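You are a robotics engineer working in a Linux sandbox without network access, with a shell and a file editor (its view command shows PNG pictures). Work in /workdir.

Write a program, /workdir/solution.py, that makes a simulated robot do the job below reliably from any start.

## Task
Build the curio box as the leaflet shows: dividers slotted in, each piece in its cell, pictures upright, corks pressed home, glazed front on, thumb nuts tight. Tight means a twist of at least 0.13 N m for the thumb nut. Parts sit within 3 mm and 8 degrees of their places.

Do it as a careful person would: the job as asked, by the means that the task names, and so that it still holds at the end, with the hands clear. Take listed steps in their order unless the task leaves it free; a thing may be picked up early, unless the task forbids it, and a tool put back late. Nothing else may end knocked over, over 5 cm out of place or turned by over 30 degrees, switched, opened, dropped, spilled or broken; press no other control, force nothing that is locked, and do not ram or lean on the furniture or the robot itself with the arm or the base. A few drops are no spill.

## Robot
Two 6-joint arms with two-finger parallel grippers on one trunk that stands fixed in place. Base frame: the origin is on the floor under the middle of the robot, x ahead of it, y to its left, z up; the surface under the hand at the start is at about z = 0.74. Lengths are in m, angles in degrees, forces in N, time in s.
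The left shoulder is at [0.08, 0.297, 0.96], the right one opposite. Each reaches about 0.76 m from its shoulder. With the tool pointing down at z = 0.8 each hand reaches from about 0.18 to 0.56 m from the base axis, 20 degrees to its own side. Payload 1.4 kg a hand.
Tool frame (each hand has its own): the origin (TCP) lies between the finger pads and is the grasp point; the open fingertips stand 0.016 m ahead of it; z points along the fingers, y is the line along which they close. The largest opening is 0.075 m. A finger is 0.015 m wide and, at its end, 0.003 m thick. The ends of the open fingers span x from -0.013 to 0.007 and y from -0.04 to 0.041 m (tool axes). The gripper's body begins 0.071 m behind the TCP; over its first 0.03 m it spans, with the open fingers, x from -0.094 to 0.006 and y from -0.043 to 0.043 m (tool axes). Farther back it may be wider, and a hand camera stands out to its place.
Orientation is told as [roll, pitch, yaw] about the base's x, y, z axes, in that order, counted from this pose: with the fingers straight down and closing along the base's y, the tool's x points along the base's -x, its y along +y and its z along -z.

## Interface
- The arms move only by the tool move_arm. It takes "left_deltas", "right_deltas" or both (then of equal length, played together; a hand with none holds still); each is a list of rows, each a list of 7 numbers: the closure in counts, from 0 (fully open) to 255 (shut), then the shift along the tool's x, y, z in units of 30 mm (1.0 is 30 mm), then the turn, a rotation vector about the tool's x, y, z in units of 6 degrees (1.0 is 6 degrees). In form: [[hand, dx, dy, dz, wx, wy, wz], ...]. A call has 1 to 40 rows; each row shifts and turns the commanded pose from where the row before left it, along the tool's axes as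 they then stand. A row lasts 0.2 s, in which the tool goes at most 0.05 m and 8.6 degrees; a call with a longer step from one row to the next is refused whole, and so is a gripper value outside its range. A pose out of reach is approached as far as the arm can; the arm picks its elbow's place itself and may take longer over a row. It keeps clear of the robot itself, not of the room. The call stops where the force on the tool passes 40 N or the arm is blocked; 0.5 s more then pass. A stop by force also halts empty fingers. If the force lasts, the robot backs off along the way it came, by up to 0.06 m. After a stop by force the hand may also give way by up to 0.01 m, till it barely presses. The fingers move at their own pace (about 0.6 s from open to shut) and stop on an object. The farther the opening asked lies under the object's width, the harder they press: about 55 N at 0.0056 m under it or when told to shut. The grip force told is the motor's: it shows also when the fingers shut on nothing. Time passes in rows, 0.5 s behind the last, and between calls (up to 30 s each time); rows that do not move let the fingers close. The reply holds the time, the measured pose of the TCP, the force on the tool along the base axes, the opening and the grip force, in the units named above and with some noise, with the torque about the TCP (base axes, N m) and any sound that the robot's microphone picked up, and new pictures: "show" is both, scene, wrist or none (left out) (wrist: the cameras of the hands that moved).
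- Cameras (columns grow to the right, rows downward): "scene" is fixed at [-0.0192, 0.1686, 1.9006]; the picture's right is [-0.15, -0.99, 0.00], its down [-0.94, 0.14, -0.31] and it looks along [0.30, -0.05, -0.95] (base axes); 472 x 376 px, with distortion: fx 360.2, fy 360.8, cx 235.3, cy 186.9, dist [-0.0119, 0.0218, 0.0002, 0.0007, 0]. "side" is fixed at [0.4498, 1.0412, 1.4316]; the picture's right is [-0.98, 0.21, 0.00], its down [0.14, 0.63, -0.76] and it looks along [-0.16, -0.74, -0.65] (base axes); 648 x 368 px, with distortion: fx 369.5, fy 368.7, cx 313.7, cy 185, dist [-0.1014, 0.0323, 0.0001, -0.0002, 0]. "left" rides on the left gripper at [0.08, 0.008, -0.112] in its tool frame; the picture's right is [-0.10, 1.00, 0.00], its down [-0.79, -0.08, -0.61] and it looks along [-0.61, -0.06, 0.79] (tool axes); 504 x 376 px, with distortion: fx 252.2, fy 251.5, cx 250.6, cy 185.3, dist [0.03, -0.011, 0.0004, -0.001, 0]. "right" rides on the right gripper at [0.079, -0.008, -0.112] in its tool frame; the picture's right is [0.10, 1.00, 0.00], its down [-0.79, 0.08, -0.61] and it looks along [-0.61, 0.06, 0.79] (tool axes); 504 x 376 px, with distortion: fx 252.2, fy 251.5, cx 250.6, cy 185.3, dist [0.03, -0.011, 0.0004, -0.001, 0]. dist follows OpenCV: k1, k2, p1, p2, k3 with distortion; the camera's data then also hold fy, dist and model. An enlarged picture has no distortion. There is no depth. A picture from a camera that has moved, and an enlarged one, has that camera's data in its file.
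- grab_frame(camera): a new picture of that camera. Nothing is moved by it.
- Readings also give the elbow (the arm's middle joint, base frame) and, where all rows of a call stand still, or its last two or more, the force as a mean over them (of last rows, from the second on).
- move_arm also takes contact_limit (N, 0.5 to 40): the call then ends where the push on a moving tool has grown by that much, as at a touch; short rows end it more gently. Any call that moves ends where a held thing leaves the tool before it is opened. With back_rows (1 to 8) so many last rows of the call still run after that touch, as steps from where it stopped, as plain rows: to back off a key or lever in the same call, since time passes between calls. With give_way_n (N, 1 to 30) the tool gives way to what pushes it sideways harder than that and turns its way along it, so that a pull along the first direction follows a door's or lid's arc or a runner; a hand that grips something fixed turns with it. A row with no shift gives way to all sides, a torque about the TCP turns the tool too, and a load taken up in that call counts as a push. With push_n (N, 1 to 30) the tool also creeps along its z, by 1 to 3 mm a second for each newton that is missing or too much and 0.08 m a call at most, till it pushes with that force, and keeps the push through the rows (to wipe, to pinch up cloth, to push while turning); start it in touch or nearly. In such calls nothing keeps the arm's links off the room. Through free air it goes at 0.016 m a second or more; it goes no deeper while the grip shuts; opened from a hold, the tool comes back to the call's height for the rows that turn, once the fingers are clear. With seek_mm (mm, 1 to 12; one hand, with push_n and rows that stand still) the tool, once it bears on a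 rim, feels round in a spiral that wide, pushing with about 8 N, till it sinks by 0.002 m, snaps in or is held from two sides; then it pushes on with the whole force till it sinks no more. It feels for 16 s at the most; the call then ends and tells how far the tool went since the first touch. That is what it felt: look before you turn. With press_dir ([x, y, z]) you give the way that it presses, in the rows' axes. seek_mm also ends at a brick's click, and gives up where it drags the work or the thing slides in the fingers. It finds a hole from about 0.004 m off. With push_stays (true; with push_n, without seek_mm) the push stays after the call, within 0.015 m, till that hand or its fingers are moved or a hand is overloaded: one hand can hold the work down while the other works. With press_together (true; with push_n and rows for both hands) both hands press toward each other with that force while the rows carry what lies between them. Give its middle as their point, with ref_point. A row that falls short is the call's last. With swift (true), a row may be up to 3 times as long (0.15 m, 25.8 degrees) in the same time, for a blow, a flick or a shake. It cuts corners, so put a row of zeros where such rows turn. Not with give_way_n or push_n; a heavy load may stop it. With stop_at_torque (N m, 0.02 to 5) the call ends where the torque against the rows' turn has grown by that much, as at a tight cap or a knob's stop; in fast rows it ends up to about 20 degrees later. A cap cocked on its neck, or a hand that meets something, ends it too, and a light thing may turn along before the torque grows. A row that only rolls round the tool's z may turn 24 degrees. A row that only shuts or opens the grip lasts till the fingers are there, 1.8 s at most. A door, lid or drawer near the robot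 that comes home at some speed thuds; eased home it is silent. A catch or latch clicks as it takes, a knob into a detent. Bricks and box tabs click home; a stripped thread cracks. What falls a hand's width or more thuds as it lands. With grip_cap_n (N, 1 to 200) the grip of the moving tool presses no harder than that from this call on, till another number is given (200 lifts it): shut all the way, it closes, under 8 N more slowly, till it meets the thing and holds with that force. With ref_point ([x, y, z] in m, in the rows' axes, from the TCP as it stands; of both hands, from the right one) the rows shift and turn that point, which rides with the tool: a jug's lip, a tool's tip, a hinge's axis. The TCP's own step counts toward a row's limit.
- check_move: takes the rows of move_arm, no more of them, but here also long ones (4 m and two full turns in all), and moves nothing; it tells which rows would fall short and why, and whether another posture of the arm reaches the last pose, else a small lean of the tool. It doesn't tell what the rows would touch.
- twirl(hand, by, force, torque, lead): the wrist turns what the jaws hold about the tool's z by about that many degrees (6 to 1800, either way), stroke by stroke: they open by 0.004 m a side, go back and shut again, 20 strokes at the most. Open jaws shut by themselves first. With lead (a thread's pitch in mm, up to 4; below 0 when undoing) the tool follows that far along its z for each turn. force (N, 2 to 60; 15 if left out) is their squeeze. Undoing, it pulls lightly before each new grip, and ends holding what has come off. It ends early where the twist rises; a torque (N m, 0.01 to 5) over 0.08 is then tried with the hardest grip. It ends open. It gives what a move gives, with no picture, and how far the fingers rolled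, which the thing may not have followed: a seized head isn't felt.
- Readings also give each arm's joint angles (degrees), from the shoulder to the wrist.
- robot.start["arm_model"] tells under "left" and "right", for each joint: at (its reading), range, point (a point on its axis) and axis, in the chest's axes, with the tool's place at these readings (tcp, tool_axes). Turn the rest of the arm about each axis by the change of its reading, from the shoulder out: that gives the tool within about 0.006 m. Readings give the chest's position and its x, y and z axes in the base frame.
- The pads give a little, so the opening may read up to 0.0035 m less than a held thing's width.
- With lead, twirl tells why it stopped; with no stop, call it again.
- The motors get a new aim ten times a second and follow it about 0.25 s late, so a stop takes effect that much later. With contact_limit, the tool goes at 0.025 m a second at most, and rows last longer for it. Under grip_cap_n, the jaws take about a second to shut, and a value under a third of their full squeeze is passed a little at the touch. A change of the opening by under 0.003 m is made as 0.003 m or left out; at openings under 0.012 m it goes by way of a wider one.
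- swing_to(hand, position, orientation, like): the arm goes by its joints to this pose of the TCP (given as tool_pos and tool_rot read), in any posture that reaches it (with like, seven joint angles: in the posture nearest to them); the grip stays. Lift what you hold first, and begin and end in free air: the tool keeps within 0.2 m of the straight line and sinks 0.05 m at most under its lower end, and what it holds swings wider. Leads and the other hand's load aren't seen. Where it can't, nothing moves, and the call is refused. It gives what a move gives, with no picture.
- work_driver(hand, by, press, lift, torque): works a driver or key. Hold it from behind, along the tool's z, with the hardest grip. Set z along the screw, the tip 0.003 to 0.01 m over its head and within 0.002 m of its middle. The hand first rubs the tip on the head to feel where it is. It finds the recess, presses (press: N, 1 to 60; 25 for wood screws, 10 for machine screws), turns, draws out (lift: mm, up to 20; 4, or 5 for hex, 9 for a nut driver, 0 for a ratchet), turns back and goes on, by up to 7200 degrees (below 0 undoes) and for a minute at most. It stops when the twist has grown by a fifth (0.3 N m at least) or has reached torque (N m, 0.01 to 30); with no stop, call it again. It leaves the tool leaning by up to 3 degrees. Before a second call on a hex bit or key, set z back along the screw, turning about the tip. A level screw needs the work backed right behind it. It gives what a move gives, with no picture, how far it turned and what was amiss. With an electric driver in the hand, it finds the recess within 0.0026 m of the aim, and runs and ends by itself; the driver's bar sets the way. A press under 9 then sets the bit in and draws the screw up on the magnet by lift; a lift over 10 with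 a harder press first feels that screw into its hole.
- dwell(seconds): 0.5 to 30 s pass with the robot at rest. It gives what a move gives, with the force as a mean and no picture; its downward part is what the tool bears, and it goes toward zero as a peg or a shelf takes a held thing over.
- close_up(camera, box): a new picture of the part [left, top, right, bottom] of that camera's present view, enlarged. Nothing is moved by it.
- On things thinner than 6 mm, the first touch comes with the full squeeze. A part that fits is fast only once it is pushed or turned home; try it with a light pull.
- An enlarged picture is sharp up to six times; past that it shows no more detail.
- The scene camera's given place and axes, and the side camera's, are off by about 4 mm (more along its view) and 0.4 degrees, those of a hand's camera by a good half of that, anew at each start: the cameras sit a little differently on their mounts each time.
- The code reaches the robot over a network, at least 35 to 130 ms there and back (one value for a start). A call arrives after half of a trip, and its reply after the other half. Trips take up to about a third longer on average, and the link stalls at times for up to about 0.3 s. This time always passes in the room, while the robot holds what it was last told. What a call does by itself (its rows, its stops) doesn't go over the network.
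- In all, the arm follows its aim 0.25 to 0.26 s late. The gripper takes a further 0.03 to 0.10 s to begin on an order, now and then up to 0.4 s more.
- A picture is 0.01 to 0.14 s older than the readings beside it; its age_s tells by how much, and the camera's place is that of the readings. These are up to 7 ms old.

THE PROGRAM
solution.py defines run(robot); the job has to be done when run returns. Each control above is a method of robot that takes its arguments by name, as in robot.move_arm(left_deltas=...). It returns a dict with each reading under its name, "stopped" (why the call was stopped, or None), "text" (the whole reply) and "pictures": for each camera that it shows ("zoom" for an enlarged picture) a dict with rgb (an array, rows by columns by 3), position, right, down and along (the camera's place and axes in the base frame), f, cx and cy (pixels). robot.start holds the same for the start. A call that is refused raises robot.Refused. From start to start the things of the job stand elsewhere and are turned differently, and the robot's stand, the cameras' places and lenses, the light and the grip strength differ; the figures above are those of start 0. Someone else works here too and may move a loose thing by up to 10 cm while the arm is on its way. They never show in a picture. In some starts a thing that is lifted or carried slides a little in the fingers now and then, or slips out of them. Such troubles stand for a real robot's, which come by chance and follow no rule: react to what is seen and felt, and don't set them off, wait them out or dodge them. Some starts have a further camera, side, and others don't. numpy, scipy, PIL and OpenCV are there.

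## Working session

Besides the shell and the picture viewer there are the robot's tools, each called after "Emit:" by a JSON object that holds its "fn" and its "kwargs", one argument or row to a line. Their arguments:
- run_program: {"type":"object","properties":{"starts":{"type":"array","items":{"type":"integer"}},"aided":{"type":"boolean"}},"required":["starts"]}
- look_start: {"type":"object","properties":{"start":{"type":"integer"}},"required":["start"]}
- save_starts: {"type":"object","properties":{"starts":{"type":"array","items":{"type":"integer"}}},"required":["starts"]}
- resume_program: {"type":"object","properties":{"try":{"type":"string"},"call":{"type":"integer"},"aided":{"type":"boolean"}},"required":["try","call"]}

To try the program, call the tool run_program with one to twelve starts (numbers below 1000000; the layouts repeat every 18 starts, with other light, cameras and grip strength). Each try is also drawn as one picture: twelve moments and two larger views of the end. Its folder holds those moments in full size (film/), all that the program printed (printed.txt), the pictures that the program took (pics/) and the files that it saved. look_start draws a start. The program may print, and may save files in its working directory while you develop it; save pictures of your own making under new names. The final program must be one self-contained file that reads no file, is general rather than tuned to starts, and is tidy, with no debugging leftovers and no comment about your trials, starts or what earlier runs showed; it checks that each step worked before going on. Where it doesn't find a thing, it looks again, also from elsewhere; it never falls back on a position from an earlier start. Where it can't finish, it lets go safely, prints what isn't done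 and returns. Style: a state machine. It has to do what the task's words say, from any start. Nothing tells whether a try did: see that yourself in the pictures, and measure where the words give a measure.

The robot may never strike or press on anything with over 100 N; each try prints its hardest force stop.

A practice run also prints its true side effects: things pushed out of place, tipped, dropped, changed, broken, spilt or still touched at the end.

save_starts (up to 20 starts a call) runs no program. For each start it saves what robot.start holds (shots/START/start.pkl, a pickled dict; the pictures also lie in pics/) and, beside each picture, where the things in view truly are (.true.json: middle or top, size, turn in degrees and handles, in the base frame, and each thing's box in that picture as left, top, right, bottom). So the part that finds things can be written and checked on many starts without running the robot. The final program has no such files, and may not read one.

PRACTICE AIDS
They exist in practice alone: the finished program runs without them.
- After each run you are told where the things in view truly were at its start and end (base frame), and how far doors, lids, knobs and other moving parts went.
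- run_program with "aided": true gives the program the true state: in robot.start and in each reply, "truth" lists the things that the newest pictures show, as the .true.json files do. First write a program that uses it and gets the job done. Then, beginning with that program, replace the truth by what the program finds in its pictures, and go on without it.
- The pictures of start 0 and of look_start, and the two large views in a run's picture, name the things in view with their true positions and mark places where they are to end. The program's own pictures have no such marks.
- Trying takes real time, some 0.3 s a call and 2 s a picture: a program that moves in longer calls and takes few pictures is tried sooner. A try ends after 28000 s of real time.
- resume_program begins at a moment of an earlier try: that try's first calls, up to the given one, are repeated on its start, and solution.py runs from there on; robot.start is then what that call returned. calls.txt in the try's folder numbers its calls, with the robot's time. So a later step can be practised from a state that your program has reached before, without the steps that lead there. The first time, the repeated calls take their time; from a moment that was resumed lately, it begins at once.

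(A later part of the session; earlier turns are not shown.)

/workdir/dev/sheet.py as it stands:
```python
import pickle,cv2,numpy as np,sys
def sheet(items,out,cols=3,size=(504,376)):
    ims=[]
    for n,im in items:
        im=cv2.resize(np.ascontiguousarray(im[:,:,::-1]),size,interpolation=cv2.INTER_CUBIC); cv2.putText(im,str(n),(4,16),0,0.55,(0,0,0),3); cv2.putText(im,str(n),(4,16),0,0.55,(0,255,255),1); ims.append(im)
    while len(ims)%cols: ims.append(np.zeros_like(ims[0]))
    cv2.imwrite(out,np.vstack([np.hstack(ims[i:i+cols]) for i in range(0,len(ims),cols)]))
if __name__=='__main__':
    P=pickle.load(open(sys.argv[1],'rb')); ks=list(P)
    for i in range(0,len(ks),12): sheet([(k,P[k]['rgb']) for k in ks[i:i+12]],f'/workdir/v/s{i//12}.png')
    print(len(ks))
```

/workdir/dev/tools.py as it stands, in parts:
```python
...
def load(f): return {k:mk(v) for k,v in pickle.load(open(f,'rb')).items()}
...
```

```bash
cd /workdir; cat src/p5_space.py src/p6_parts.py exp/common.py; cat dev/tools.py
```

```text
# ---------------------------------------------------------------------------------------------
# Free space

class Terrain:
    """A height map of what stands on the table, widened by several margins."""
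    MARGINS = (1, 2, 4, 7, 12)
    ORIGIN, SHAPE = np.array([0.0, -0.8]), (1000, 1700)

    def __init__(self, bodies, leaflet):
        heights = np.zeros(self.SHAPE, np.uint8)
        footprints = [apply(pose, solid.corners()) for pose, solids in bodies for solid in solids]
        footprints += [apply(leaflet, block_hull((x, 200), (-215, 215), (0, (x + 4) * 1.73)).corners())
                       for x in range(0, 150, 4)]
        for corners in sorted(footprints, key=lambda corners: corners[:, 2].max()):
            outline = cv2.convexHull(np.round((corners[:, :2] - self.ORIGIN)[:, ::-1] / MM * 8).astype(np.int32))
            cv2.fillConvexPoly(heights, outline, min((corners[:, 2].max() - TABLE_Z) / MM, 255), shift=3)
        heights[:165, 360:1240] = 123
        heights[int(leaflet[0, 3] / MM) + 190:] = 255
        self.maps = [cv2.dilate(heights, cv2.getStructuringElement(cv2.MORPH_ELLIPSE, (2 * m + 1, 2 * m + 1)))
                     for m in self.MARGINS]

    def clearance(self, points, least=0):
        """The widest margin, in mm, by which all points stay beside what is higher than they are."""
        i, j = np.clip(np.round((points[:, :2] - self.ORIGIN) / MM), 0, np.subtract(self.SHAPE, 1)).astype(int).T
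        height = np.minimum((points[:, 2] - TABLE_Z) / MM, 255)
        for margin, heights in list(zip(self.MARGINS, self.maps))[::-1]:
            if margin >= least and (height > heights[i, j]).all():
                return margin
        return 0


@functools.lru_cache(maxsize=None)
def hand_points(width_mm):
    """Points on the hand in the tool frame; those far from the fingertips stand out by a margin."""
    fingers = np.vstack([hull.edges()[0] for hull in finger_models(width_mm)])
    fingers[:, 0] *= np.where((fingers[:, 0] < 0) & (fingers[:, 2] < 0), 1.18, 1)
    points = [fingers[fingers[:, 2] > -30 * MM], fingers[::6]]
    points += [part for hull in (PALM, WRIST, CAMERA) for part in (hull.edges()[0], hull.corners())]
    return np.vstack(points)


def arm_points(side, q):
    """Points under the forearm and the wrist."""
    places = forward(side, q)[1]
    spine = np.vstack([np.linspace(places[2], places[3], 6), places[4]])
    return (spine[:, None] + 0.035 * np.array([[1, 0, -1], [-1, 0, -1], [0, 1, -1], [0, -1, -1]])).reshape(-1, 3)


def plan_swing(arm, goal, terrain, load=np.zeros((0, 3))):
    """Joint waypoints from where the arm is to `goal`, drawn back as far as it takes to pass freely."""
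    points = np.vstack([hand_points(int(arm.width / MM))[::3], load])

    def free(a, b):
        count = int(np.abs(b - a).max() / (3 * DEG)) + 2
        for k in range(1, count):
            q = a + (b - a) * k / count
            room = 15 * MM * min(1.0, np.abs(q - arm.q).max() / (12 * DEG), np.abs(q - goal).max() / (12 * DEG))
            world = np.vstack([apply(arm.calibration.tool(arm.side, q), points), arm_points(arm.side, q)])
            if not terrain.clearance(world - UP * room, least=7 if room > 14 * MM else 1):
                return False
        return True

    def drawn_back(q, angle):
        return np.clip(q + angle * DEG * np.array([0, -1, 0.45, 0.4, 0, 0]), JOINT_LOW + 0.1, JOINT_HIGH - 0.1)

    routes = [[]]
    for angle in (12, 24, 40, 60):
        routes += [[drawn_back((arm.q + goal) / 2, angle)], [drawn_back(arm.q, angle), drawn_back(goal, angle)]]
    for route in routes:
        if all(free(a, b) for a, b in zip([arm.q] + route, route + [goal])):
            return route + [goal]
    return None


def looking_at(arm, point, axes, distance, row=-0.25):
    """The tool pose with these axes that shows the point over the fingertips."""
    mount = arm.calibration.mounts[arm.side]
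    return frame(axes, point - axes @ apply(mount, np.array([0, row, 1]) * distance))


def bearing(side, point):
    return np.arctan2(point[1] - SHOULDER[side][1], point[0] - SHOULDER[side][0])


# ---------------------------------------------------------------------------------------------
# The parts, and ways to grip and move them

HOVER = 45 * MM
ROUND = np.arange(24) * 15 * DEG
LEANS = np.array([20, 10, 30, 0, 40, -10, 48, -20]) * DEG


class Part:
    """One piece of the kit. `goal` is its pose in the case, `entry` the height at which it meets its seat."""

    def __init__(self, name, solids, goal, entry, tips, widths, turns, bulk=None):
        self.name, self.kind, self.solids = name, name.split()[-1], solids
        self.bulk = bulk or solids
        self.goal, self.entry, self.tips = at(*np.array(goal[:3]) * MM, *goal[3:]), entry * MM, tips * MM
        self.widths, self.turns = np.array(widths) * MM, turns
        self.points = np.vstack([solid.corners() for solid in self.bulk])
        self.pose, self.placed = None, False

    def width(self, grip):
        return np.abs(grip[:2, 1]) ** 2 @ self.widths / (norm(grip[:2, 1]) ** 2)

    def grips(self):
        """Tool poses in the part's frame, each with how little it is liked."""
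        yaws = np.arange(4) * np.pi / 2 if self.kind == "block" else [0.0]
        shifts = [0.0]
        if self.kind == "divider":
            shifts = np.array([0, -0.25, 0.25, -0.5, 0.5, -0.72, 0.72]) * self.points[:, 0].max()
        for yaw, lean, shift in itertools.product(yaws, LEANS, shifts):
            yield (((lean - 15 * DEG) / (25 * DEG)) ** 2 + (shift / 0.03) ** 2 + (np.cos(yaw) > 0.5) * 0.3 * (len(yaws) > 1),
                   grip_at(yaw, lean, self.tips, shift))


def grip_at(yaw, lean, tips, shift=0.0, bank=0.0):
    """The tool over a point on the x axis, with the lowest corner of its fingertips at the height `tips`."""
    axes = pointing(yaw, lean, bank)
    height = tips + 5 * MM * np.cos(lean) + 6 * MM * abs(np.sin(lean))
    return frame(axes, np.array([shift, 0, height]) - axes[:, 2] * 11 * MM)


def kit():
    """The parts in the leaflet's order."""
    both = np.array([0, np.pi])
    parts = [Part("long divider", LONG_DIVIDER, (0, 0, FLOOR), RIM, 22, (3, 3), both)]
    parts += [Part("short divider", SHORT_DIVIDER, (x, 0, FLOOR, np.pi / 2), RIM, 22, (3, 3), both) for x in (-64, 64, 0)]
    parts += [Part(f"{name} jar", jar_model(colour), (*CELLS[f"{name} jar"], FLOOR), 10, 8.5, (28, 28), ROUND, JAR_BULK)
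              for name, colour in PIGMENT.items()]
    parts += [Part("cork", CORK, (*CELLS[f"{name} jar"], 20), 28.2, 8, (22, 22), ROUND) for name in PIGMENT]
    parts += [Part(f"{name} reel", reel_model(colour), (*CELLS[f"{name} reel"], FLOOR), 26.5, 14, (25, 25), ROUND)
              for name, colour in THREAD.items()]
    parts += [Part(f"{name} block", [slab(30, 40, 0, 26, colour, dim(colour, 0.65), step=2 * MM)],
                   (*CELLS[f"{name} block"], FLOOR), 10, 11, (30, 40), [0.0]) for name, colour in PAINT.items()]
    parts += [Part("front", FRONT, (0, 0, RIM), STUD_TOP, 11, (20, 20), both)]
    parts += [Part("thumb nut", NUT, (x, y, RIM + 6), STUD_TOP, 2, (20, 20), ROUND) for x, y in STUDS]
    return parts


def strain(arm, pose, opening, terrain):
    """How awkward it is to come down to this tool pose with this opening; infinite where it can't be done."""
    q = arm.angles(pose)
    room = slack(q)
    room = min(room, slack(arm.angles(raised(pose, HOVER)))) if room > 3 * DEG else room
    if room < 3 * DEG:
        return np.inf
    points = np.vstack([apply(pose, hand_points(int(opening / MM))), arm_points(arm.side, q)])
    clearance = terrain.clearance(points)
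    return 15 * DEG / room + 5 / clearance + 0.3 * q[5] ** 2 if clearance else np.inf


def easiest(arm, poses, opening, terrain):
    return min(((strain(arm, pose, opening, terrain), pose) for pose in poses), key=lambda option: option[0])


import pickle, time, sys
np.set_printoptions(precision=1,suppress=True,linewidth=200)
def dump(p,**kw): return dict(rgb=p.rgb,pose=p.pose,told=p.told,focal=p.focal,centre=p.centre,**kw)
def mmdeg(T):
    v=untwist(T); return np.r_[v[:3]/MM,v[3:]/DEG]
class X:
    def __init__(s,robot):
        s.robot=robot; s.cal=Calibration(); s.arms={k:Arm(robot,k,s.cal) for k in SIDES}; s.P={}
        s.truth={}
        for t in robot.start.get('truth',[]): s.truth.setdefault(t['name'],[]).append(t)
        s.log=open('log.txt','w',1)
    def say(s,*a): print(*a,file=s.log)
    def tp(s,name,i=0):
        t=s.truth[name][i]; return on_table(*t['centre'][:2],t['yaw']*DEG)
    def park(s,side):
        A=s.arms[side]; sg=1 if side=='left' else -1
        s.go(A,frame(pointing(sg*80*DEG,0),[.1,sg*.55,1.0]))
    def go(s,A,T,load=np.zeros((0,3))):
        way=plan_swing(A,A.angles(T),s.terrain,load)
        assert way is not None,'no way'
        return A.swing(*way)
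    def setup(s):
        s.cal.loosen_case(.0005,s.tp('black curio case'))
        c=s.cal.case(); s.leaflet=on_table(c[0,3]+.1,c[1,3]+.075)
        s.extra=[]; s.retile()
    def retile(s): s.terrain=Terrain([(s.cal.case(),CASE)]+s.extra,s.leaflet)
    def hand(s,A,colour=UNKNOWN): return (A.pose,finger_models(round(A.width/MM),colour,1.5)+[PALM])
    def free(s,A,T,least=7):
        q=A.angles(T); return slack(q)>4*DEG and s.terrain.clearance(np.vstack([apply(T,hand_points(75))-UP*.03,arm_points(A.side,q)]),least)
    def calibrate(s,side,n=7):
        A=s.arms[side]; c=s.cal.case(); b=bearing(side,c[:3,3]); views=[]
        for yaw,lean,bank,d,o in itertools.product((0,-35,35,-70,70),(20,0,40),(0,-20,20),(.22,.19,.26),(0,-.06,.06)):
            T=looking_at(A,apply(c,[o,0,.02]),pointing(b+yaw*DEG,lean*DEG,bank*DEG),d)
            if s.free(A,T,12): views.append((T,A.angles(T)))
        pick=[views[0]]
        while len(pick)<n: pick.append(max(views,key=lambda v:min(norm((v[1]-p[1])*[3,2,1.5,1,1,.6]) for p in pick)))
        for k,(T,q) in enumerate(pick):
            s.go(A,T); p=A.picture(); c=s.cal.case(); scen=[TABLE,s.hand(A)]
            sig=[.02,.02,.02,.1,.1,.1]; best=None
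            for roll in (0,-3,3,-6,6) if k<3 else (0,):
                start=p.pose@frame(rot_z(roll*DEG))@inv(p.pose)@c
                f=Fit([p],start,CASE,scen,sig,axes=A.pose,reach=56 if k<2 else 30,rounds=(8,6,4,3,2,2))
                if best is None or f.score>best.score: best=f
                if f.score>.75: break
            f=best; pre=mmdeg(inv(A.pose)@f.pose@inv(c)@A.pose)
            sur=s.cal.update(side,A.q,f,s.cal.case,[.5*MM]*3+[.1*DEG]*3) if f.score>.65 else -1
            p.pose=A.camera
            g=Fit([p],A.pose,finger_models(75,FINGER)[:6]+finger_models(75,FINGER)[8:14],[TABLE,(A.pose,finger_models(75)[6:8]+finger_models(75)[14:]+[PALM])],[.004]*3+[.002]*3,reach=12 if k==0 else 0)
            pf=mmdeg(inv(A.pose)@g.pose); s.P[f'cal_{side}{k}']=dump(p,tool=A.pose,w=A.width,q=A.q)
            if f.score<.7 or sur>3: s.say(side,k,f'{f.score:.2f} {f.count} {sur:.1f}',pre,f'fing {g.score:.2f} {g.count}',pf[:3])
            if g.score>.6: q=A.q; s.cal.update(side,q,g,lambda st:s.cal.tool(side,q,st),[.3*MM]*3+[5*DEG]*3)
        own=s.cal.state[s.cal.PART[side]]; s.say(side,'off',own[:6]/DEG,'sag',own[6:9]/DEG*100,'base',own[9:12]/MM,own[12:14]/DEG,'mount',own[14:17]/MM,own[17:]/DEG)
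    def survey(s):
        whole=Picture(s.robot.grab_frame(camera='scene')['pictures']['scene']); P={'scene':dump(whole)}
        u=whole.pixels(np.array([[x,y,.74] for x in (.14,.86) for y in (-.6,.8)]))
        lo,hi=np.clip(u.min(0),0,whole.size),np.clip(u.max(0),0,whole.size)
        a=whole.size/min(6,(whole.pose[2,3]-.74)/whole.focal[0]/.001); n=np.ceil((hi-lo-.15*a)/(.85*a)).astype(int)
        for i,x in enumerate(np.linspace(lo[0],hi[0]-a[0],n[0])):
            for j,y in enumerate(np.linspace(lo[1],hi[1]-a[1],n[1])):
                r=whole.rays(np.array([[x+a[0]*k,y+a[1]*l] for k in (0,.5,1) for l in (0,.5,1)])); W=whole.pose[:3,3]+r*((.74-whole.pose[2,3])/r[:,2:])
                if ((W[:,0]>.14)&(W[:,0]<.86)&(W[:,1]>-.6)&(W[:,1]<.8)).any():
                    P[f't{i}{j}']=dump(Picture(s.robot.close_up(camera='scene',box=[int(x),int(y),int(x+a[0]),int(y+a[1])])['pictures']['zoom']))
        pickle.dump(P,open('survey.pkl','wb')); return P
    def save(s): pickle.dump(s.P,open('pics.pkl','wb'))
    def rep(s,A,tag,T=None):
        s.say(tag,(A.pose[:3,3]-[0,0,.74])/MM if T is None else (A.pose[:3,3]-T[:3,3])/MM,'c',(A.command[:3,3]-A.reading[:3,3])/MM,'F',A.force,f'w {A.width*1e3:.1f} {A.reply[A.side+"_finger_force"]}',(A.reply['stopped'] or '')[:90])
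    def see(s,A,pose,solids,name=None,zoom=True,sig=(.006,.006,.002,.005,.005,.05),reach=14,scen=(),pts=None):
        p=A.picture(); ps=[p]; scen=[TABLE,s.hand(A)]+list(scen)
        f=Fit(ps,pose,solids,scen,sig,reach=reach)
        if zoom:
            W=apply(f.pose,np.vstack([x.corners() for x in solids])*1.3) if pts is None else pts
            ps=[close_up(s.robot,A.side,p,W)]; f=Fit(ps,f.pose,solids,scen,sig,rounds=(8,5,3,2))
        if name: s.P[name]=dump(ps[0],tool=A.pose,fit=f.pose,w=A.width)
        return f
def rack_model(rows=(0,1,2,3)):
    D=[slab(258,3,5,40,(70,170,170),(30,110,110),step=5*MM)]+[slab(130,3,5,40,(250,240,210),(190,175,145),m,5*MM) for m in ((-80,-34),(80,-34),(0,-68))]
    return RACK+[D[i] for i in rows]
def grip_pose(part,yaw,lean,height,bank=0,shift=(0,0)):
    R=pointing(yaw,lean,bank); return frame(R,apply(part,[*shift,height])-R@[0,0,.011])
import sys; sys.path.insert(0,'/workdir/dev')
from lib import *; import pickle,json,glob,time
from sheet import sheet
np.set_printoptions(precision=1,suppress=True,linewidth=200)
def mk(d):
    p=Picture.__new__(Picture); p.__dict__.update(d); p.size=np.array(p.rgb.shape[1::-1]); p.smooth=cv2.GaussianBlur(p.rgb.astype(np.float32),(0,0),.7); return p
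def load(f): return {k:mk(v) for k,v in pickle.load(open(f,'rb')).items()}
def overlay(p,pose,solids,scen,k=1,im=None,col=(255,0,0)):
    im=cv2.resize(p.rgb,None,fx=k,fy=k,interpolation=cv2.INTER_CUBIC) if im is None else im
    e=Edges(p,pose,solids,scen)
    for u in (p.pixels(apply(pose,e.points))+.5)*k-.5: cv2.circle(im,(int(round(u[0]*8)),int(round(u[1]*8))),7,col,-1,cv2.LINE_AA,3)
    return im
def mmdeg(T):
    v=untwist(T); return np.r_[v[:3]/MM,v[3:]/DEG]
from scipy.optimize import least_squares
def bundle(fn,G,free,groups,widths=(8,5,3,2,2),gs=2.0):
    """groups: [pictures,pose,scenery,sigma(6)] ; poses are updated in place"""
    G=dict(G); G0=dict(G); P0=[g[1] for g in groups]; x=np.zeros(len(free)+6*len(groups)); n=len(free)
    par=lambda x:{**G0,**{k:G0[k]+x[i] for i,k in enumerate(free)}}
    pose=lambda x,i:P0[i]@twist(x[n+6*i:n+6*i+6]*np.array(groups[i][3]))
    for w in widths:
        S=fn(par(x)); E=[]
        for i,g in enumerate(groups):
            for p in g[0]:
                e=Edges(p,pose(x,i),S,g[2])
                if len(e.points): e.measure(pose(x,i),w); E.append((i,e))
        def res(x):
            S=fn(par(x)); out=[]
            for i,e in E:
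                T=pose(x,i); pts=np.vstack([s.edges(apply(inv(T),e.picture.pose[:3,3]))[0] for s in S])[e.index]
                out.append(((e.found-e.picture.pixels(apply(T,pts)))*e.normals).sum(1)*np.sqrt(e.weight))
            return np.concatenate(out)
        for it in range(3):
            r=res(x); J=np.array([res(x+1e-3*d)-r for d in np.eye(len(x))]).T/1e-3
            W=1/(1+(r/(.25*w+.2))**2)**2; pr=np.r_[np.full(n,gs**-2),np.ones(len(x)-n)]
            x=x-np.linalg.solve(J.T@(J*W[:,None])+np.diag(pr),J.T@(W*r)+pr*x)
    for i,g in enumerate(groups): g[1]=pose(x,i)
    G=par(x); print({k:round(float(G[k]),2) for k in free},'inl',np.mean(np.abs(r)<1).round(2),len(r)); return G
def truths(s):
    T={}
    for cam in ('scene','side','left','right'):
        j=json.load(open(f'/workdir/shots/{s}/pics/000_{cam}.true.json'))
        for t in (j if isinstance(j,list) else j['things']):
            L=T.setdefault(t['name'],[])
            if not any(u['centre']==t['centre'] for u in L): L.append(t)
    return T
NAMES={'jar':'{} pigment jar','reel':'{} cotton reel','block':'{} picture block'}
def tname(p): return NAMES[p.kind].format(p.name.split()[0]) if p.kind in NAMES else {'cork':'cork stopper','front':'glazed front'}.get(p.name,p.name)
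class FakeRobot:
    def __init__(s,st): s.start=pickle.load(open(f'/workdir/shots/{st}/start.pkl','rb'))
LEAF=[(103,55),(114,124),(100,45),(137,61),(106,109),(102,50),(102,73),(116,62),(100,40),(122,60),(118,85),(106,79),(100,78),(100,41),(102,52),(133,50),(108,73),(112,118)]
```

View /workdir/start0/pics/000_scene.png

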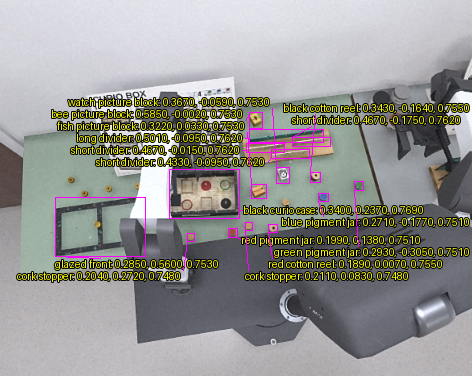

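```bash
cd /workdir; cat exp/e3.py exp/e4.py; cat dev/t21.py; cat dev/sheet.py dev/t13.py; ls v | head -80; ls runs/013_start4 runs/011_start10
```

```text
def run(robot):
    x=X(robot); x.setup()
    try:
        x.park('left'); x.park('right'); x.survey(); x.calibrate('right'); A=x.arms['right']
        L=x.tp('long divider'); x.extra=[(L,rack_model())]; x.retile()
        def rack():
            x.go(A,looking_at(A,apply(L,[0,-.04,.02]),pointing(0,15*DEG),.22)); f=x.see(A,L,rack_model(),zoom=False,sig=[.01,.01,.005,.01,.01,.05],reach=20); x.say('rack',f.score,mmdeg(inv(L)@f.pose)); return f.pose
        K=rack()
        # press on the rack's top, then push its near side
        T=grip_pose(K,0,20*DEG,.014+.0067,shift=(.11,-.066)); A.jaws(0); x.go(A,raised(T,.04)); A.line(raised(T,.006)); A.settle(raised(T,.006))
        for k in range(9): A.send([shifted(A.command,-UP*.002)],pause=2); x.rep(A,'press',T)
        A.line(raised(T,.04))
        T=grip_pose(K,0,20*DEG,.004+.0067,shift=(.0,-.082-.016)); A.line(raised(T,.04)); A.line(T); A.settle(T)
        for k in range(9): A.send([shifted(A.command,[.003,0,0])],pause=2); x.rep(A,'push rack',T)
        A.line(T,raised(T,.06)); A.jaws(.075); rack(); A.jaws(0)
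        c=x.cal.case(); T=grip_pose(c,yaw_of(c)+np.pi/2+50*DEG,20*DEG,.025,shift=(.1355+.014,0)); x.go(A,raised(T,.05)); A.line(T); A.settle(T)
        for k in range(9): A.send([shifted(A.command,-c[:3,0]*.003)],pause=2); x.rep(A,'push case',T)
        A.line(T,raised(T,.06))
    finally: x.save()
def run(robot):
    x=X(robot); x.setup()
    try:
        x.park('left'); x.park('right'); x.survey(); x.calibrate('right'); A=x.arms['right']
        L=x.tp('long divider'); x.extra=[(L,rack_model())]; x.retile()
        def rack(rows=(0,1,2,3)):
            for lean in (15,25,35,45,55):
                T=looking_at(A,apply(L,[0,-.04,.02]),pointing(0,lean*DEG),.22)
                if x.free(A,T): break
            x.go(A,T); f=x.see(A,L,rack_model(rows),zoom=False,sig=[.01,.01,.005,.01,.01,.05],reach=20); x.say('rack',f.score,mmdeg(inv(L)@f.pose)); return f.pose
        K=rack()
        best=None
        for bank in range(0,50,2):
            for yaw,lean in itertools.product((90,-90),(0,10)):
                R=K[:3,:3]@pointing((yaw+90)*DEG,lean*DEG,bank*DEG*np.sign(yaw)*-1*-1); 
                if R[0,2]<0 and bank: R=K[:3,:3]@pointing((yaw+90)*DEG,lean*DEG,-bank*DEG*np.sign(yaw))
                T=frame(R,apply(K,[0,0,.040-.004])-R@[0,0,.011])
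                if min(slack(A.angles(T)),slack(A.angles(raised(T,.05))))>5*DEG: best=best or (T,yaw,lean,bank)
        T=best[0]; x.say(best[1:],A.angles(T)/DEG)
        A.jaws(.024); x.go(A,raised(T,.04)); A.line(raised(T,.02)); A.settle(raised(T,.02)); x.P['a']=dump(A.picture()); A.line(T); A.settle(T); x.rep(A,'at',T)
        A.jaws(0,grip_cap_n=10); x.rep(A,'shut',T); A.send([],pause=3); x.rep(A,'shut',T); x.P['b']=dump(A.picture())
        for k in range(7): A.send([shifted(A.command,[.0005,0,.005])],pause=2); x.rep(A,f'lift {A.q[2]/DEG:.0f}',T)
        x.P['c']=dump(A.picture(),tool=A.pose); side=Picture(robot.grab_frame(camera='side')['pictures']['side']); x.P['d']=dump(close_up(robot,'side',side,[A.pose[:3,3]],5))
        A.jaws(0,grip_cap_n=40); x.rep(A,'firm',T); x.P['e']=dump(A.picture(),tool=A.pose); x.P['f']=dump(close_up(robot,'side',side,[A.pose[:3,3]],5))
    finally: x.save()
from tools import *
for st in range(18):
    T=truths(st); cal=Calibration(); rb=FakeRobot(st); arms=[Arm(rb,k,cal) for k in SIDES]
    tp=lambda t:on_table(*t['centre'][:2],t['yaw']*DEG); C=tp(T['black curio case'][0]); leaf=on_table(C[0,3]+LEAF[st][0]*MM,C[1,3]+LEAF[st][1]*MM)
    K=tp(T['long divider'][0]); parts=kit(); T['short divider'].sort(key=lambda t:t['centre'][0])
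    for p in parts:
        L=T.get(tname(p),[])
        if L: p.pose=raised(tp(L.pop(0)),5*MM*(p.kind=='divider'))
    out=[]
    for p in parts:
        if p.pose is None: p.pose=C@p.goal; continue
        ter=Terrain([(C,CASE),(K,RACK)]+[(o.pose,o.bulk) for o in parts if o is not p and o.pose is not None and not(o.kind=='nut' and p.kind!='nut') and not (p.kind=='cork' and o.kind=='cork')],leaf)
        best=(np.inf,'-'); pk='';pl=''
        for A in arms:
            a=b=np.inf
            for c,G in p.grips():
                w=p.width(G)
                c1=easiest(A,[p.pose@at(yaw=t)@G for t in p.turns],w+.014,ter)[0]; c2=easiest(A,[C@p.goal@at(yaw=t)@G for t in p.turns],w+.007,ter)[0]
                a=min(a,c1); b=min(b,c2); best=min(best,(c+c1+c2,A.side[0].upper()))
            pk+=A.side[0]*bool(a<np.inf); pl+=A.side[0]*bool(b<np.inf)
        out.append(f'{p.name[0]}{p.kind[0]}:'+(f'{best[1]}{best[0]:.0f}' if best[0]<np.inf else f'[{pk}>{pl}]'))
        p.pose=C@p.goal
    print(st,' '.join(out))
import pickle,cv2,numpy as np,sys
def sheet(items,out,cols=3,size=(504,376)):
    ims=[]
    for n,im in items:
        im=cv2.resize(np.ascontiguousarray(im[:,:,::-1]),size,interpolation=cv2.INTER_CUBIC); cv2.putText(im,str(n),(4,16),0,0.55,(0,0,0),3); cv2.putText(im,str(n),(4,16),0,0.55,(0,255,255),1); ims.append(im)
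    while len(ims)%cols: ims.append(np.zeros_like(ims[0]))
    cv2.imwrite(out,np.vstack([np.hstack(ims[i:i+cols]) for i in range(0,len(ims),cols)]))
if __name__=='__main__':
    P=pickle.load(open(sys.argv[1],'rb')); ks=list(P)
    for i in range(0,len(ks),12): sheet([(k,P[k]['rgb']) for k in ks[i:i+12]],f'/workdir/v/s{i//12}.png')
    print(len(ks))
from t11 import *
items=[]
def ortho(p,z,x0,x1,y0,y1,res,grid=.1):
    X,Y=np.meshgrid(np.arange(x1,x0,-res),np.arange(y1,y0,-res),indexing='ij')
    u=p.pixels(np.stack([X,Y,0*X+z],-1)); im=p.sample(u,p.rgb)*p.inside(u,0)[...,None].astype(np.uint8)
    if grid:
        for v in np.arange(-1,1.01,grid):
            r=int(round((x1-v)/res)); c=int(round((y1-v)/res)); col=(255,0,0) if abs(v)<1e-6 else (255,255,0)
            if 0<=r<im.shape[0]: im[r,::5]=col
            if 0<=c<im.shape[1]: im[::5,c]=col
    return im
if __name__=='__main__':
  for s,k,z in ((0,'scene',.96),(13,'scene',.96),(3,'scene',.74),(10,'scene',.74)):
    d=pickle.load(open(f'/workdir/shots/{s}/start.pkl','rb'))
    items.append((f'{s} z={z}',ortho(Picture(d['pictures'][k]),z,-.1,.9,-.7,.8,.002)))
  for s in (8,14):
    d=pickle.load(open(f'/workdir/shots/{s}/start.pkl','rb')); items.append((s,d['pictures']['side']['rgb']))
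  sheet(items,'/workdir/v/s0.png',2,(750,500))
a.png
b.png
p.png
s0.png
s1.png
s2.png
scene0.png
scene1.png
scene2.png
runs/011_start10:
calls.txt
film
film.png
log.txt
pics
pics.pkl
printed.txt
solution.py
survey.pkl

runs/013_start4:
calls.txt
film
film.png
log.txt
pics
pics.pkl
printed.txt
solution.py
survey.pkl
```

```bash
cd /workdir; python3 - <<'E'
import pickle,glob
for f in sorted(glob.glob('runs/*/pics.pkl')):
    P=pickle.load(open(f,'rb')); print(f,[k for k in P if not k.startswith('cal')])
E
cat exp/e2.py
```

```text
runs/004_start11/pics.pkl ['case', 'case_z1.6', 'case_nl', 'case_fl', 'case_fm', 'case_fr', 'case_mid', 'case_end', 'greenjar', 'greenjar_z5', 'redreel', 'redreel_z5', 'fishblock', 'fishblock_z5', 'beeblock', 'beeblock_z5', 'watchblock', 'watchblock_z5', 'cork', 'cork_z5', 'div', 'div_z2', 'div_z5', 'long', 'front', 'front_z1.5', 'front_z5', 'front_hole', 'nut', 'nut_z2', 'nut_z5', 'grip_side', 'grip_side2', 'closed', 'grip_side3']
runs/005_start10/pics.pkl ['scene', 'scene_case0', 'scene_case1', 'scene_leaf', 'side', 'side_leaf', 'left0', 'left0z', 'left0z0', 'left0z1', 'left0z2', 'left0z3', 'left0z4', 'left0z5', 'left1', 'left1z', 'left1z0', 'left1z1', 'left1z2', 'left1z3', 'left1z4', 'left1z5', 'left2', 'left2z', 'left3', 'left3z', 'left4', 'left4z', 'left5', 'left5z', 'left6', 'left6z', 'left7', 'left7z', 'left8', 'left8z', 'left9', 'left9z', 'left10', 'left10z', 'left11', 'left11z', 'left12', 'left12z', 'left13', 'left13z', 'left14', 'left14z', 'left15', 'left15z', 'right0', 'right0z', 'right0z0', 'right0z1', 'right0z2', 'right0z3', 'right0z4', 'right0z5', 'right1', 'right1z', 'right1z0', 'right1z1', 'right1z2', 'right1z3', 'right1z4', 'right1z5', 'right2', 'right2z', 'right3', 'right3z', 'right4', 'right4z', 'right5', 'right5z', 'right6',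 'right6z', 'right7', 'right7z', 'right8', 'right8z', 'right9', 'right9z', 'right10', 'right10z', 'right11', 'right11z', 'right12', 'right12z', 'right13', 'right13z', 'right14', 'right14z', 'right15', 'right15z']
runs/005_start4/pics.pkl ['scene', 'scene_case0', 'scene_case1', 'scene_leaf', 'side', 'side_leaf', 'left0', 'left0z', 'left0z0', 'left0z1', 'left0z2', 'left0z3', 'left0z4', 'left0z5', 'left1', 'left1z', 'left1z0', 'left1z1', 'left1z2', 'left1z3', 'left1z4', 'left1z5', 'left2', 'left2z', 'left3', 'left3z', 'left4', 'left4z', 'left5', 'left5z', 'left6', 'left6z', 'left7', 'left7z', 'left8', 'left8z', 'left9', 'left9z', 'left10', 'left10z', 'left11', 'left11z', 'left12', 'left12z', 'left13', 'left13z', 'left14', 'left14z', 'left15', 'left15z', 'right0', 'right0z', 'right0z0', 'right0z1', 'right0z2', 'right0z3', 'right0z4', 'right0z5', 'right1', 'right1z', 'right1z0', 'right1z1', 'right1z2', 'right1z3', 'right1z4', 'right1z5', 'right2', 'right2z', 'right3', 'right3z', 'right4', 'right4z', 'right5', 'right5z', 'right6', 'right6z', 'right7', 'right7z', 'right8', 'right8z', 'right9', 'right9z', 'right10', 'right10z', 'right11', 'right11z', 'right12', 'right12z', 'right13', 'right13z', 'right14', 'right14z', 'right15', 'right15z']
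runs/005_start9/pics.pkl ['scene', 'scene_case0', 'scene_case1', 'scene_leaf', 'side', 'side_leaf', 'left0', 'left0z', 'left0z0', 'left0z1', 'left0z2', 'left0z3', 'left0z4', 'left0z5', 'left1', 'left1z', 'left1z0', 'left1z1', 'left1z2', 'left1z3', 'left1z4', 'left1z5', 'left2', 'left2z', 'left3', 'left3z', 'left4', 'left4z', 'left5', 'left5z', 'left6', 'left6z', 'left7', 'left7z', 'left8', 'left8z', 'left9', 'left9z', 'left10', 'left10z', 'left11', 'left11z', 'left12', 'left12z', 'left13', 'left13z', 'left14', 'left14z', 'left15', 'left15z', 'right0', 'right0z', 'right0z0', 'right0z1', 'right0z2', 'right0z3', 'right0z4', 'right0z5', 'right1', 'right1z', 'right1z0', 'right1z1', 'right1z2', 'right1z3', 'right1z4', 'right1z5', 'right2', 'right2z', 'right3', 'right3z', 'right4', 'right4z', 'right5', 'right5z', 'right6', 'right6z', 'right7', 'right7z', 'right8', 'right8z', 'right9', 'right9z', 'right10', 'right10z', 'right11', 'right11z', 'right12', 'right12z', 'right13', 'right13z', 'right14', 'right14z', 'right15', 'right15z']
runs/008_start5/pics.pkl ['yz_open6', 'yz_open3', 'yz_open_w', 'yz_shut6', 'yz_shut3', 'yz_shut_w', 'xz_shut6', 'xz_shut3', 'xz_shut_w', 'xz_open6', 'xz_open3', 'xz_open_w']
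runs/009_start11/pics.pkl ['greenjar_0', 'greenjar_0z0', 'greenjar_1', 'greenjar_1z0', 'greenjar_2', 'greenjar_2z0', 'redreel_0', 'redreel_0z0', 'redreel_1', 'redreel_1z0']
runs/009_start13/pics.pkl ['redreel_0', 'redreel_0z0', 'redreel_1', 'redreel_1z0']
runs/010_start11/pics.pkl ['greenjar_0', 'greenjar_0z0', 'greenjar_1', 'greenjar_1z0', 'greenjar_2', 'greenjar_2z0', 'redreel_0', 'redreel_0z0', 'redreel_1', 'redreel_1z0', 'rack_0', 'rack_0z0', 'rack_0z1', 'rack_0z2', 'rack_1', 'rack_1z0', 'rack_1z1', 'rack_1z2', 'rack_2', 'rack_2z0', 'rack_2z1', 'rack_2z2', 'front_0', 'front_0z0', 'front_0z1', 'front_0z2', 'front_1', 'front_1z0', 'front_1z1', 'front_1z2', 'front_2', 'front_2z0', 'front_2z1', 'front_2z2']
runs/011_start10/pics.pkl []
runs/012_start4/pics.pkl ['a', 'b', 'c', 'd', 'e', 'f']
runs/013_start4/pics.pkl ['a', 'b', 'c', 'd', 'e', 'f']
def run(robot):
    x=X(robot); x.setup()
    try:
        x.park('left'); x.park('right'); x.survey()
        def shots(A,name,c,size,views):
            c=np.array(c); b=bearing(A.side,c); k=0
            for yaw,lean,d in views:
                for more in (0,10,20,30):
                    T=looking_at(A,c,pointing(b+yaw*DEG,(lean+more)*DEG),d,-.32)
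                    if x.free(A,T,12) and plan_swing(A,A.angles(T),x.terrain): break
                else: continue
                x.go(A,T); p=A.picture(); x.P[f'{name}_{k}']=dump(p,tool=A.pose)
                for j,(o,r) in enumerate(size):
                    x.P[f'{name}_{k}z{j}']=dump(close_up(robot,A.side,p,c+o+np.array(list(itertools.product((-r,r),(-r,r),(-.015,.015))))),tool=A.pose)
                k+=1
        x.calibrate('right'); R=x.arms['right']; V=[(0,0,.18),(50,25,.17),(-50,10,.17)]; Z=[(0,.02)]
        for n in ('green pigment jar','red pigment jar','red cotton reel','cork stopper','watch picture block'):
            if n in x.truth and x.truth[n][0]['centre'][1]<.1: shots(R,n.split()[0]+n.split()[-1],x.truth[n][0]['centre'],Z,V)
        L=x.tp('long divider'); c=apply(L,[0,-.034,.02]) if L[0,1]>0 else apply(L,[0,.034,.02])
        shots(R,'rack',c,[([0,0,0],.03),([0,.13,0],.04),([0,-.13,0],.04)],[(0,10,.22),(70,10,.22),(-70,10,.22)])
        x.park('right'); x.calibrate('left'); A=x.arms['left']; F=x.tp('glazed front')
        shots(A,'front',apply(F,[0,0,.01]),[(0,.015),(F[:3,:3]@[.131,-.067,-.005],.015),(F[:3,:3]@[-.131,.067,-.005],.015)],[(0,5,.2),(50,25,.22),(-50,10,.22)])
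        pickle.dump((x.truth,x.cal.state),open('truth.pkl','wb'))
    finally: x.save()
```

```bash
cd /workdir; python3 - <<'E'
import pickle,sys
sys.path.insert(0,'dev')
from sheet import sheet
P=pickle.load(open('runs/004_start11/pics.pkl','rb'))
ks=['case_z1.6','case_fm','case_end','div_z2','div_z5','cork_z5','nut_z5','front_hole','greenjar_z5']
sheet([(k,P[k]['rgb']) for k in ks],'v/s0.png')
E
```

```text
(no output)
```

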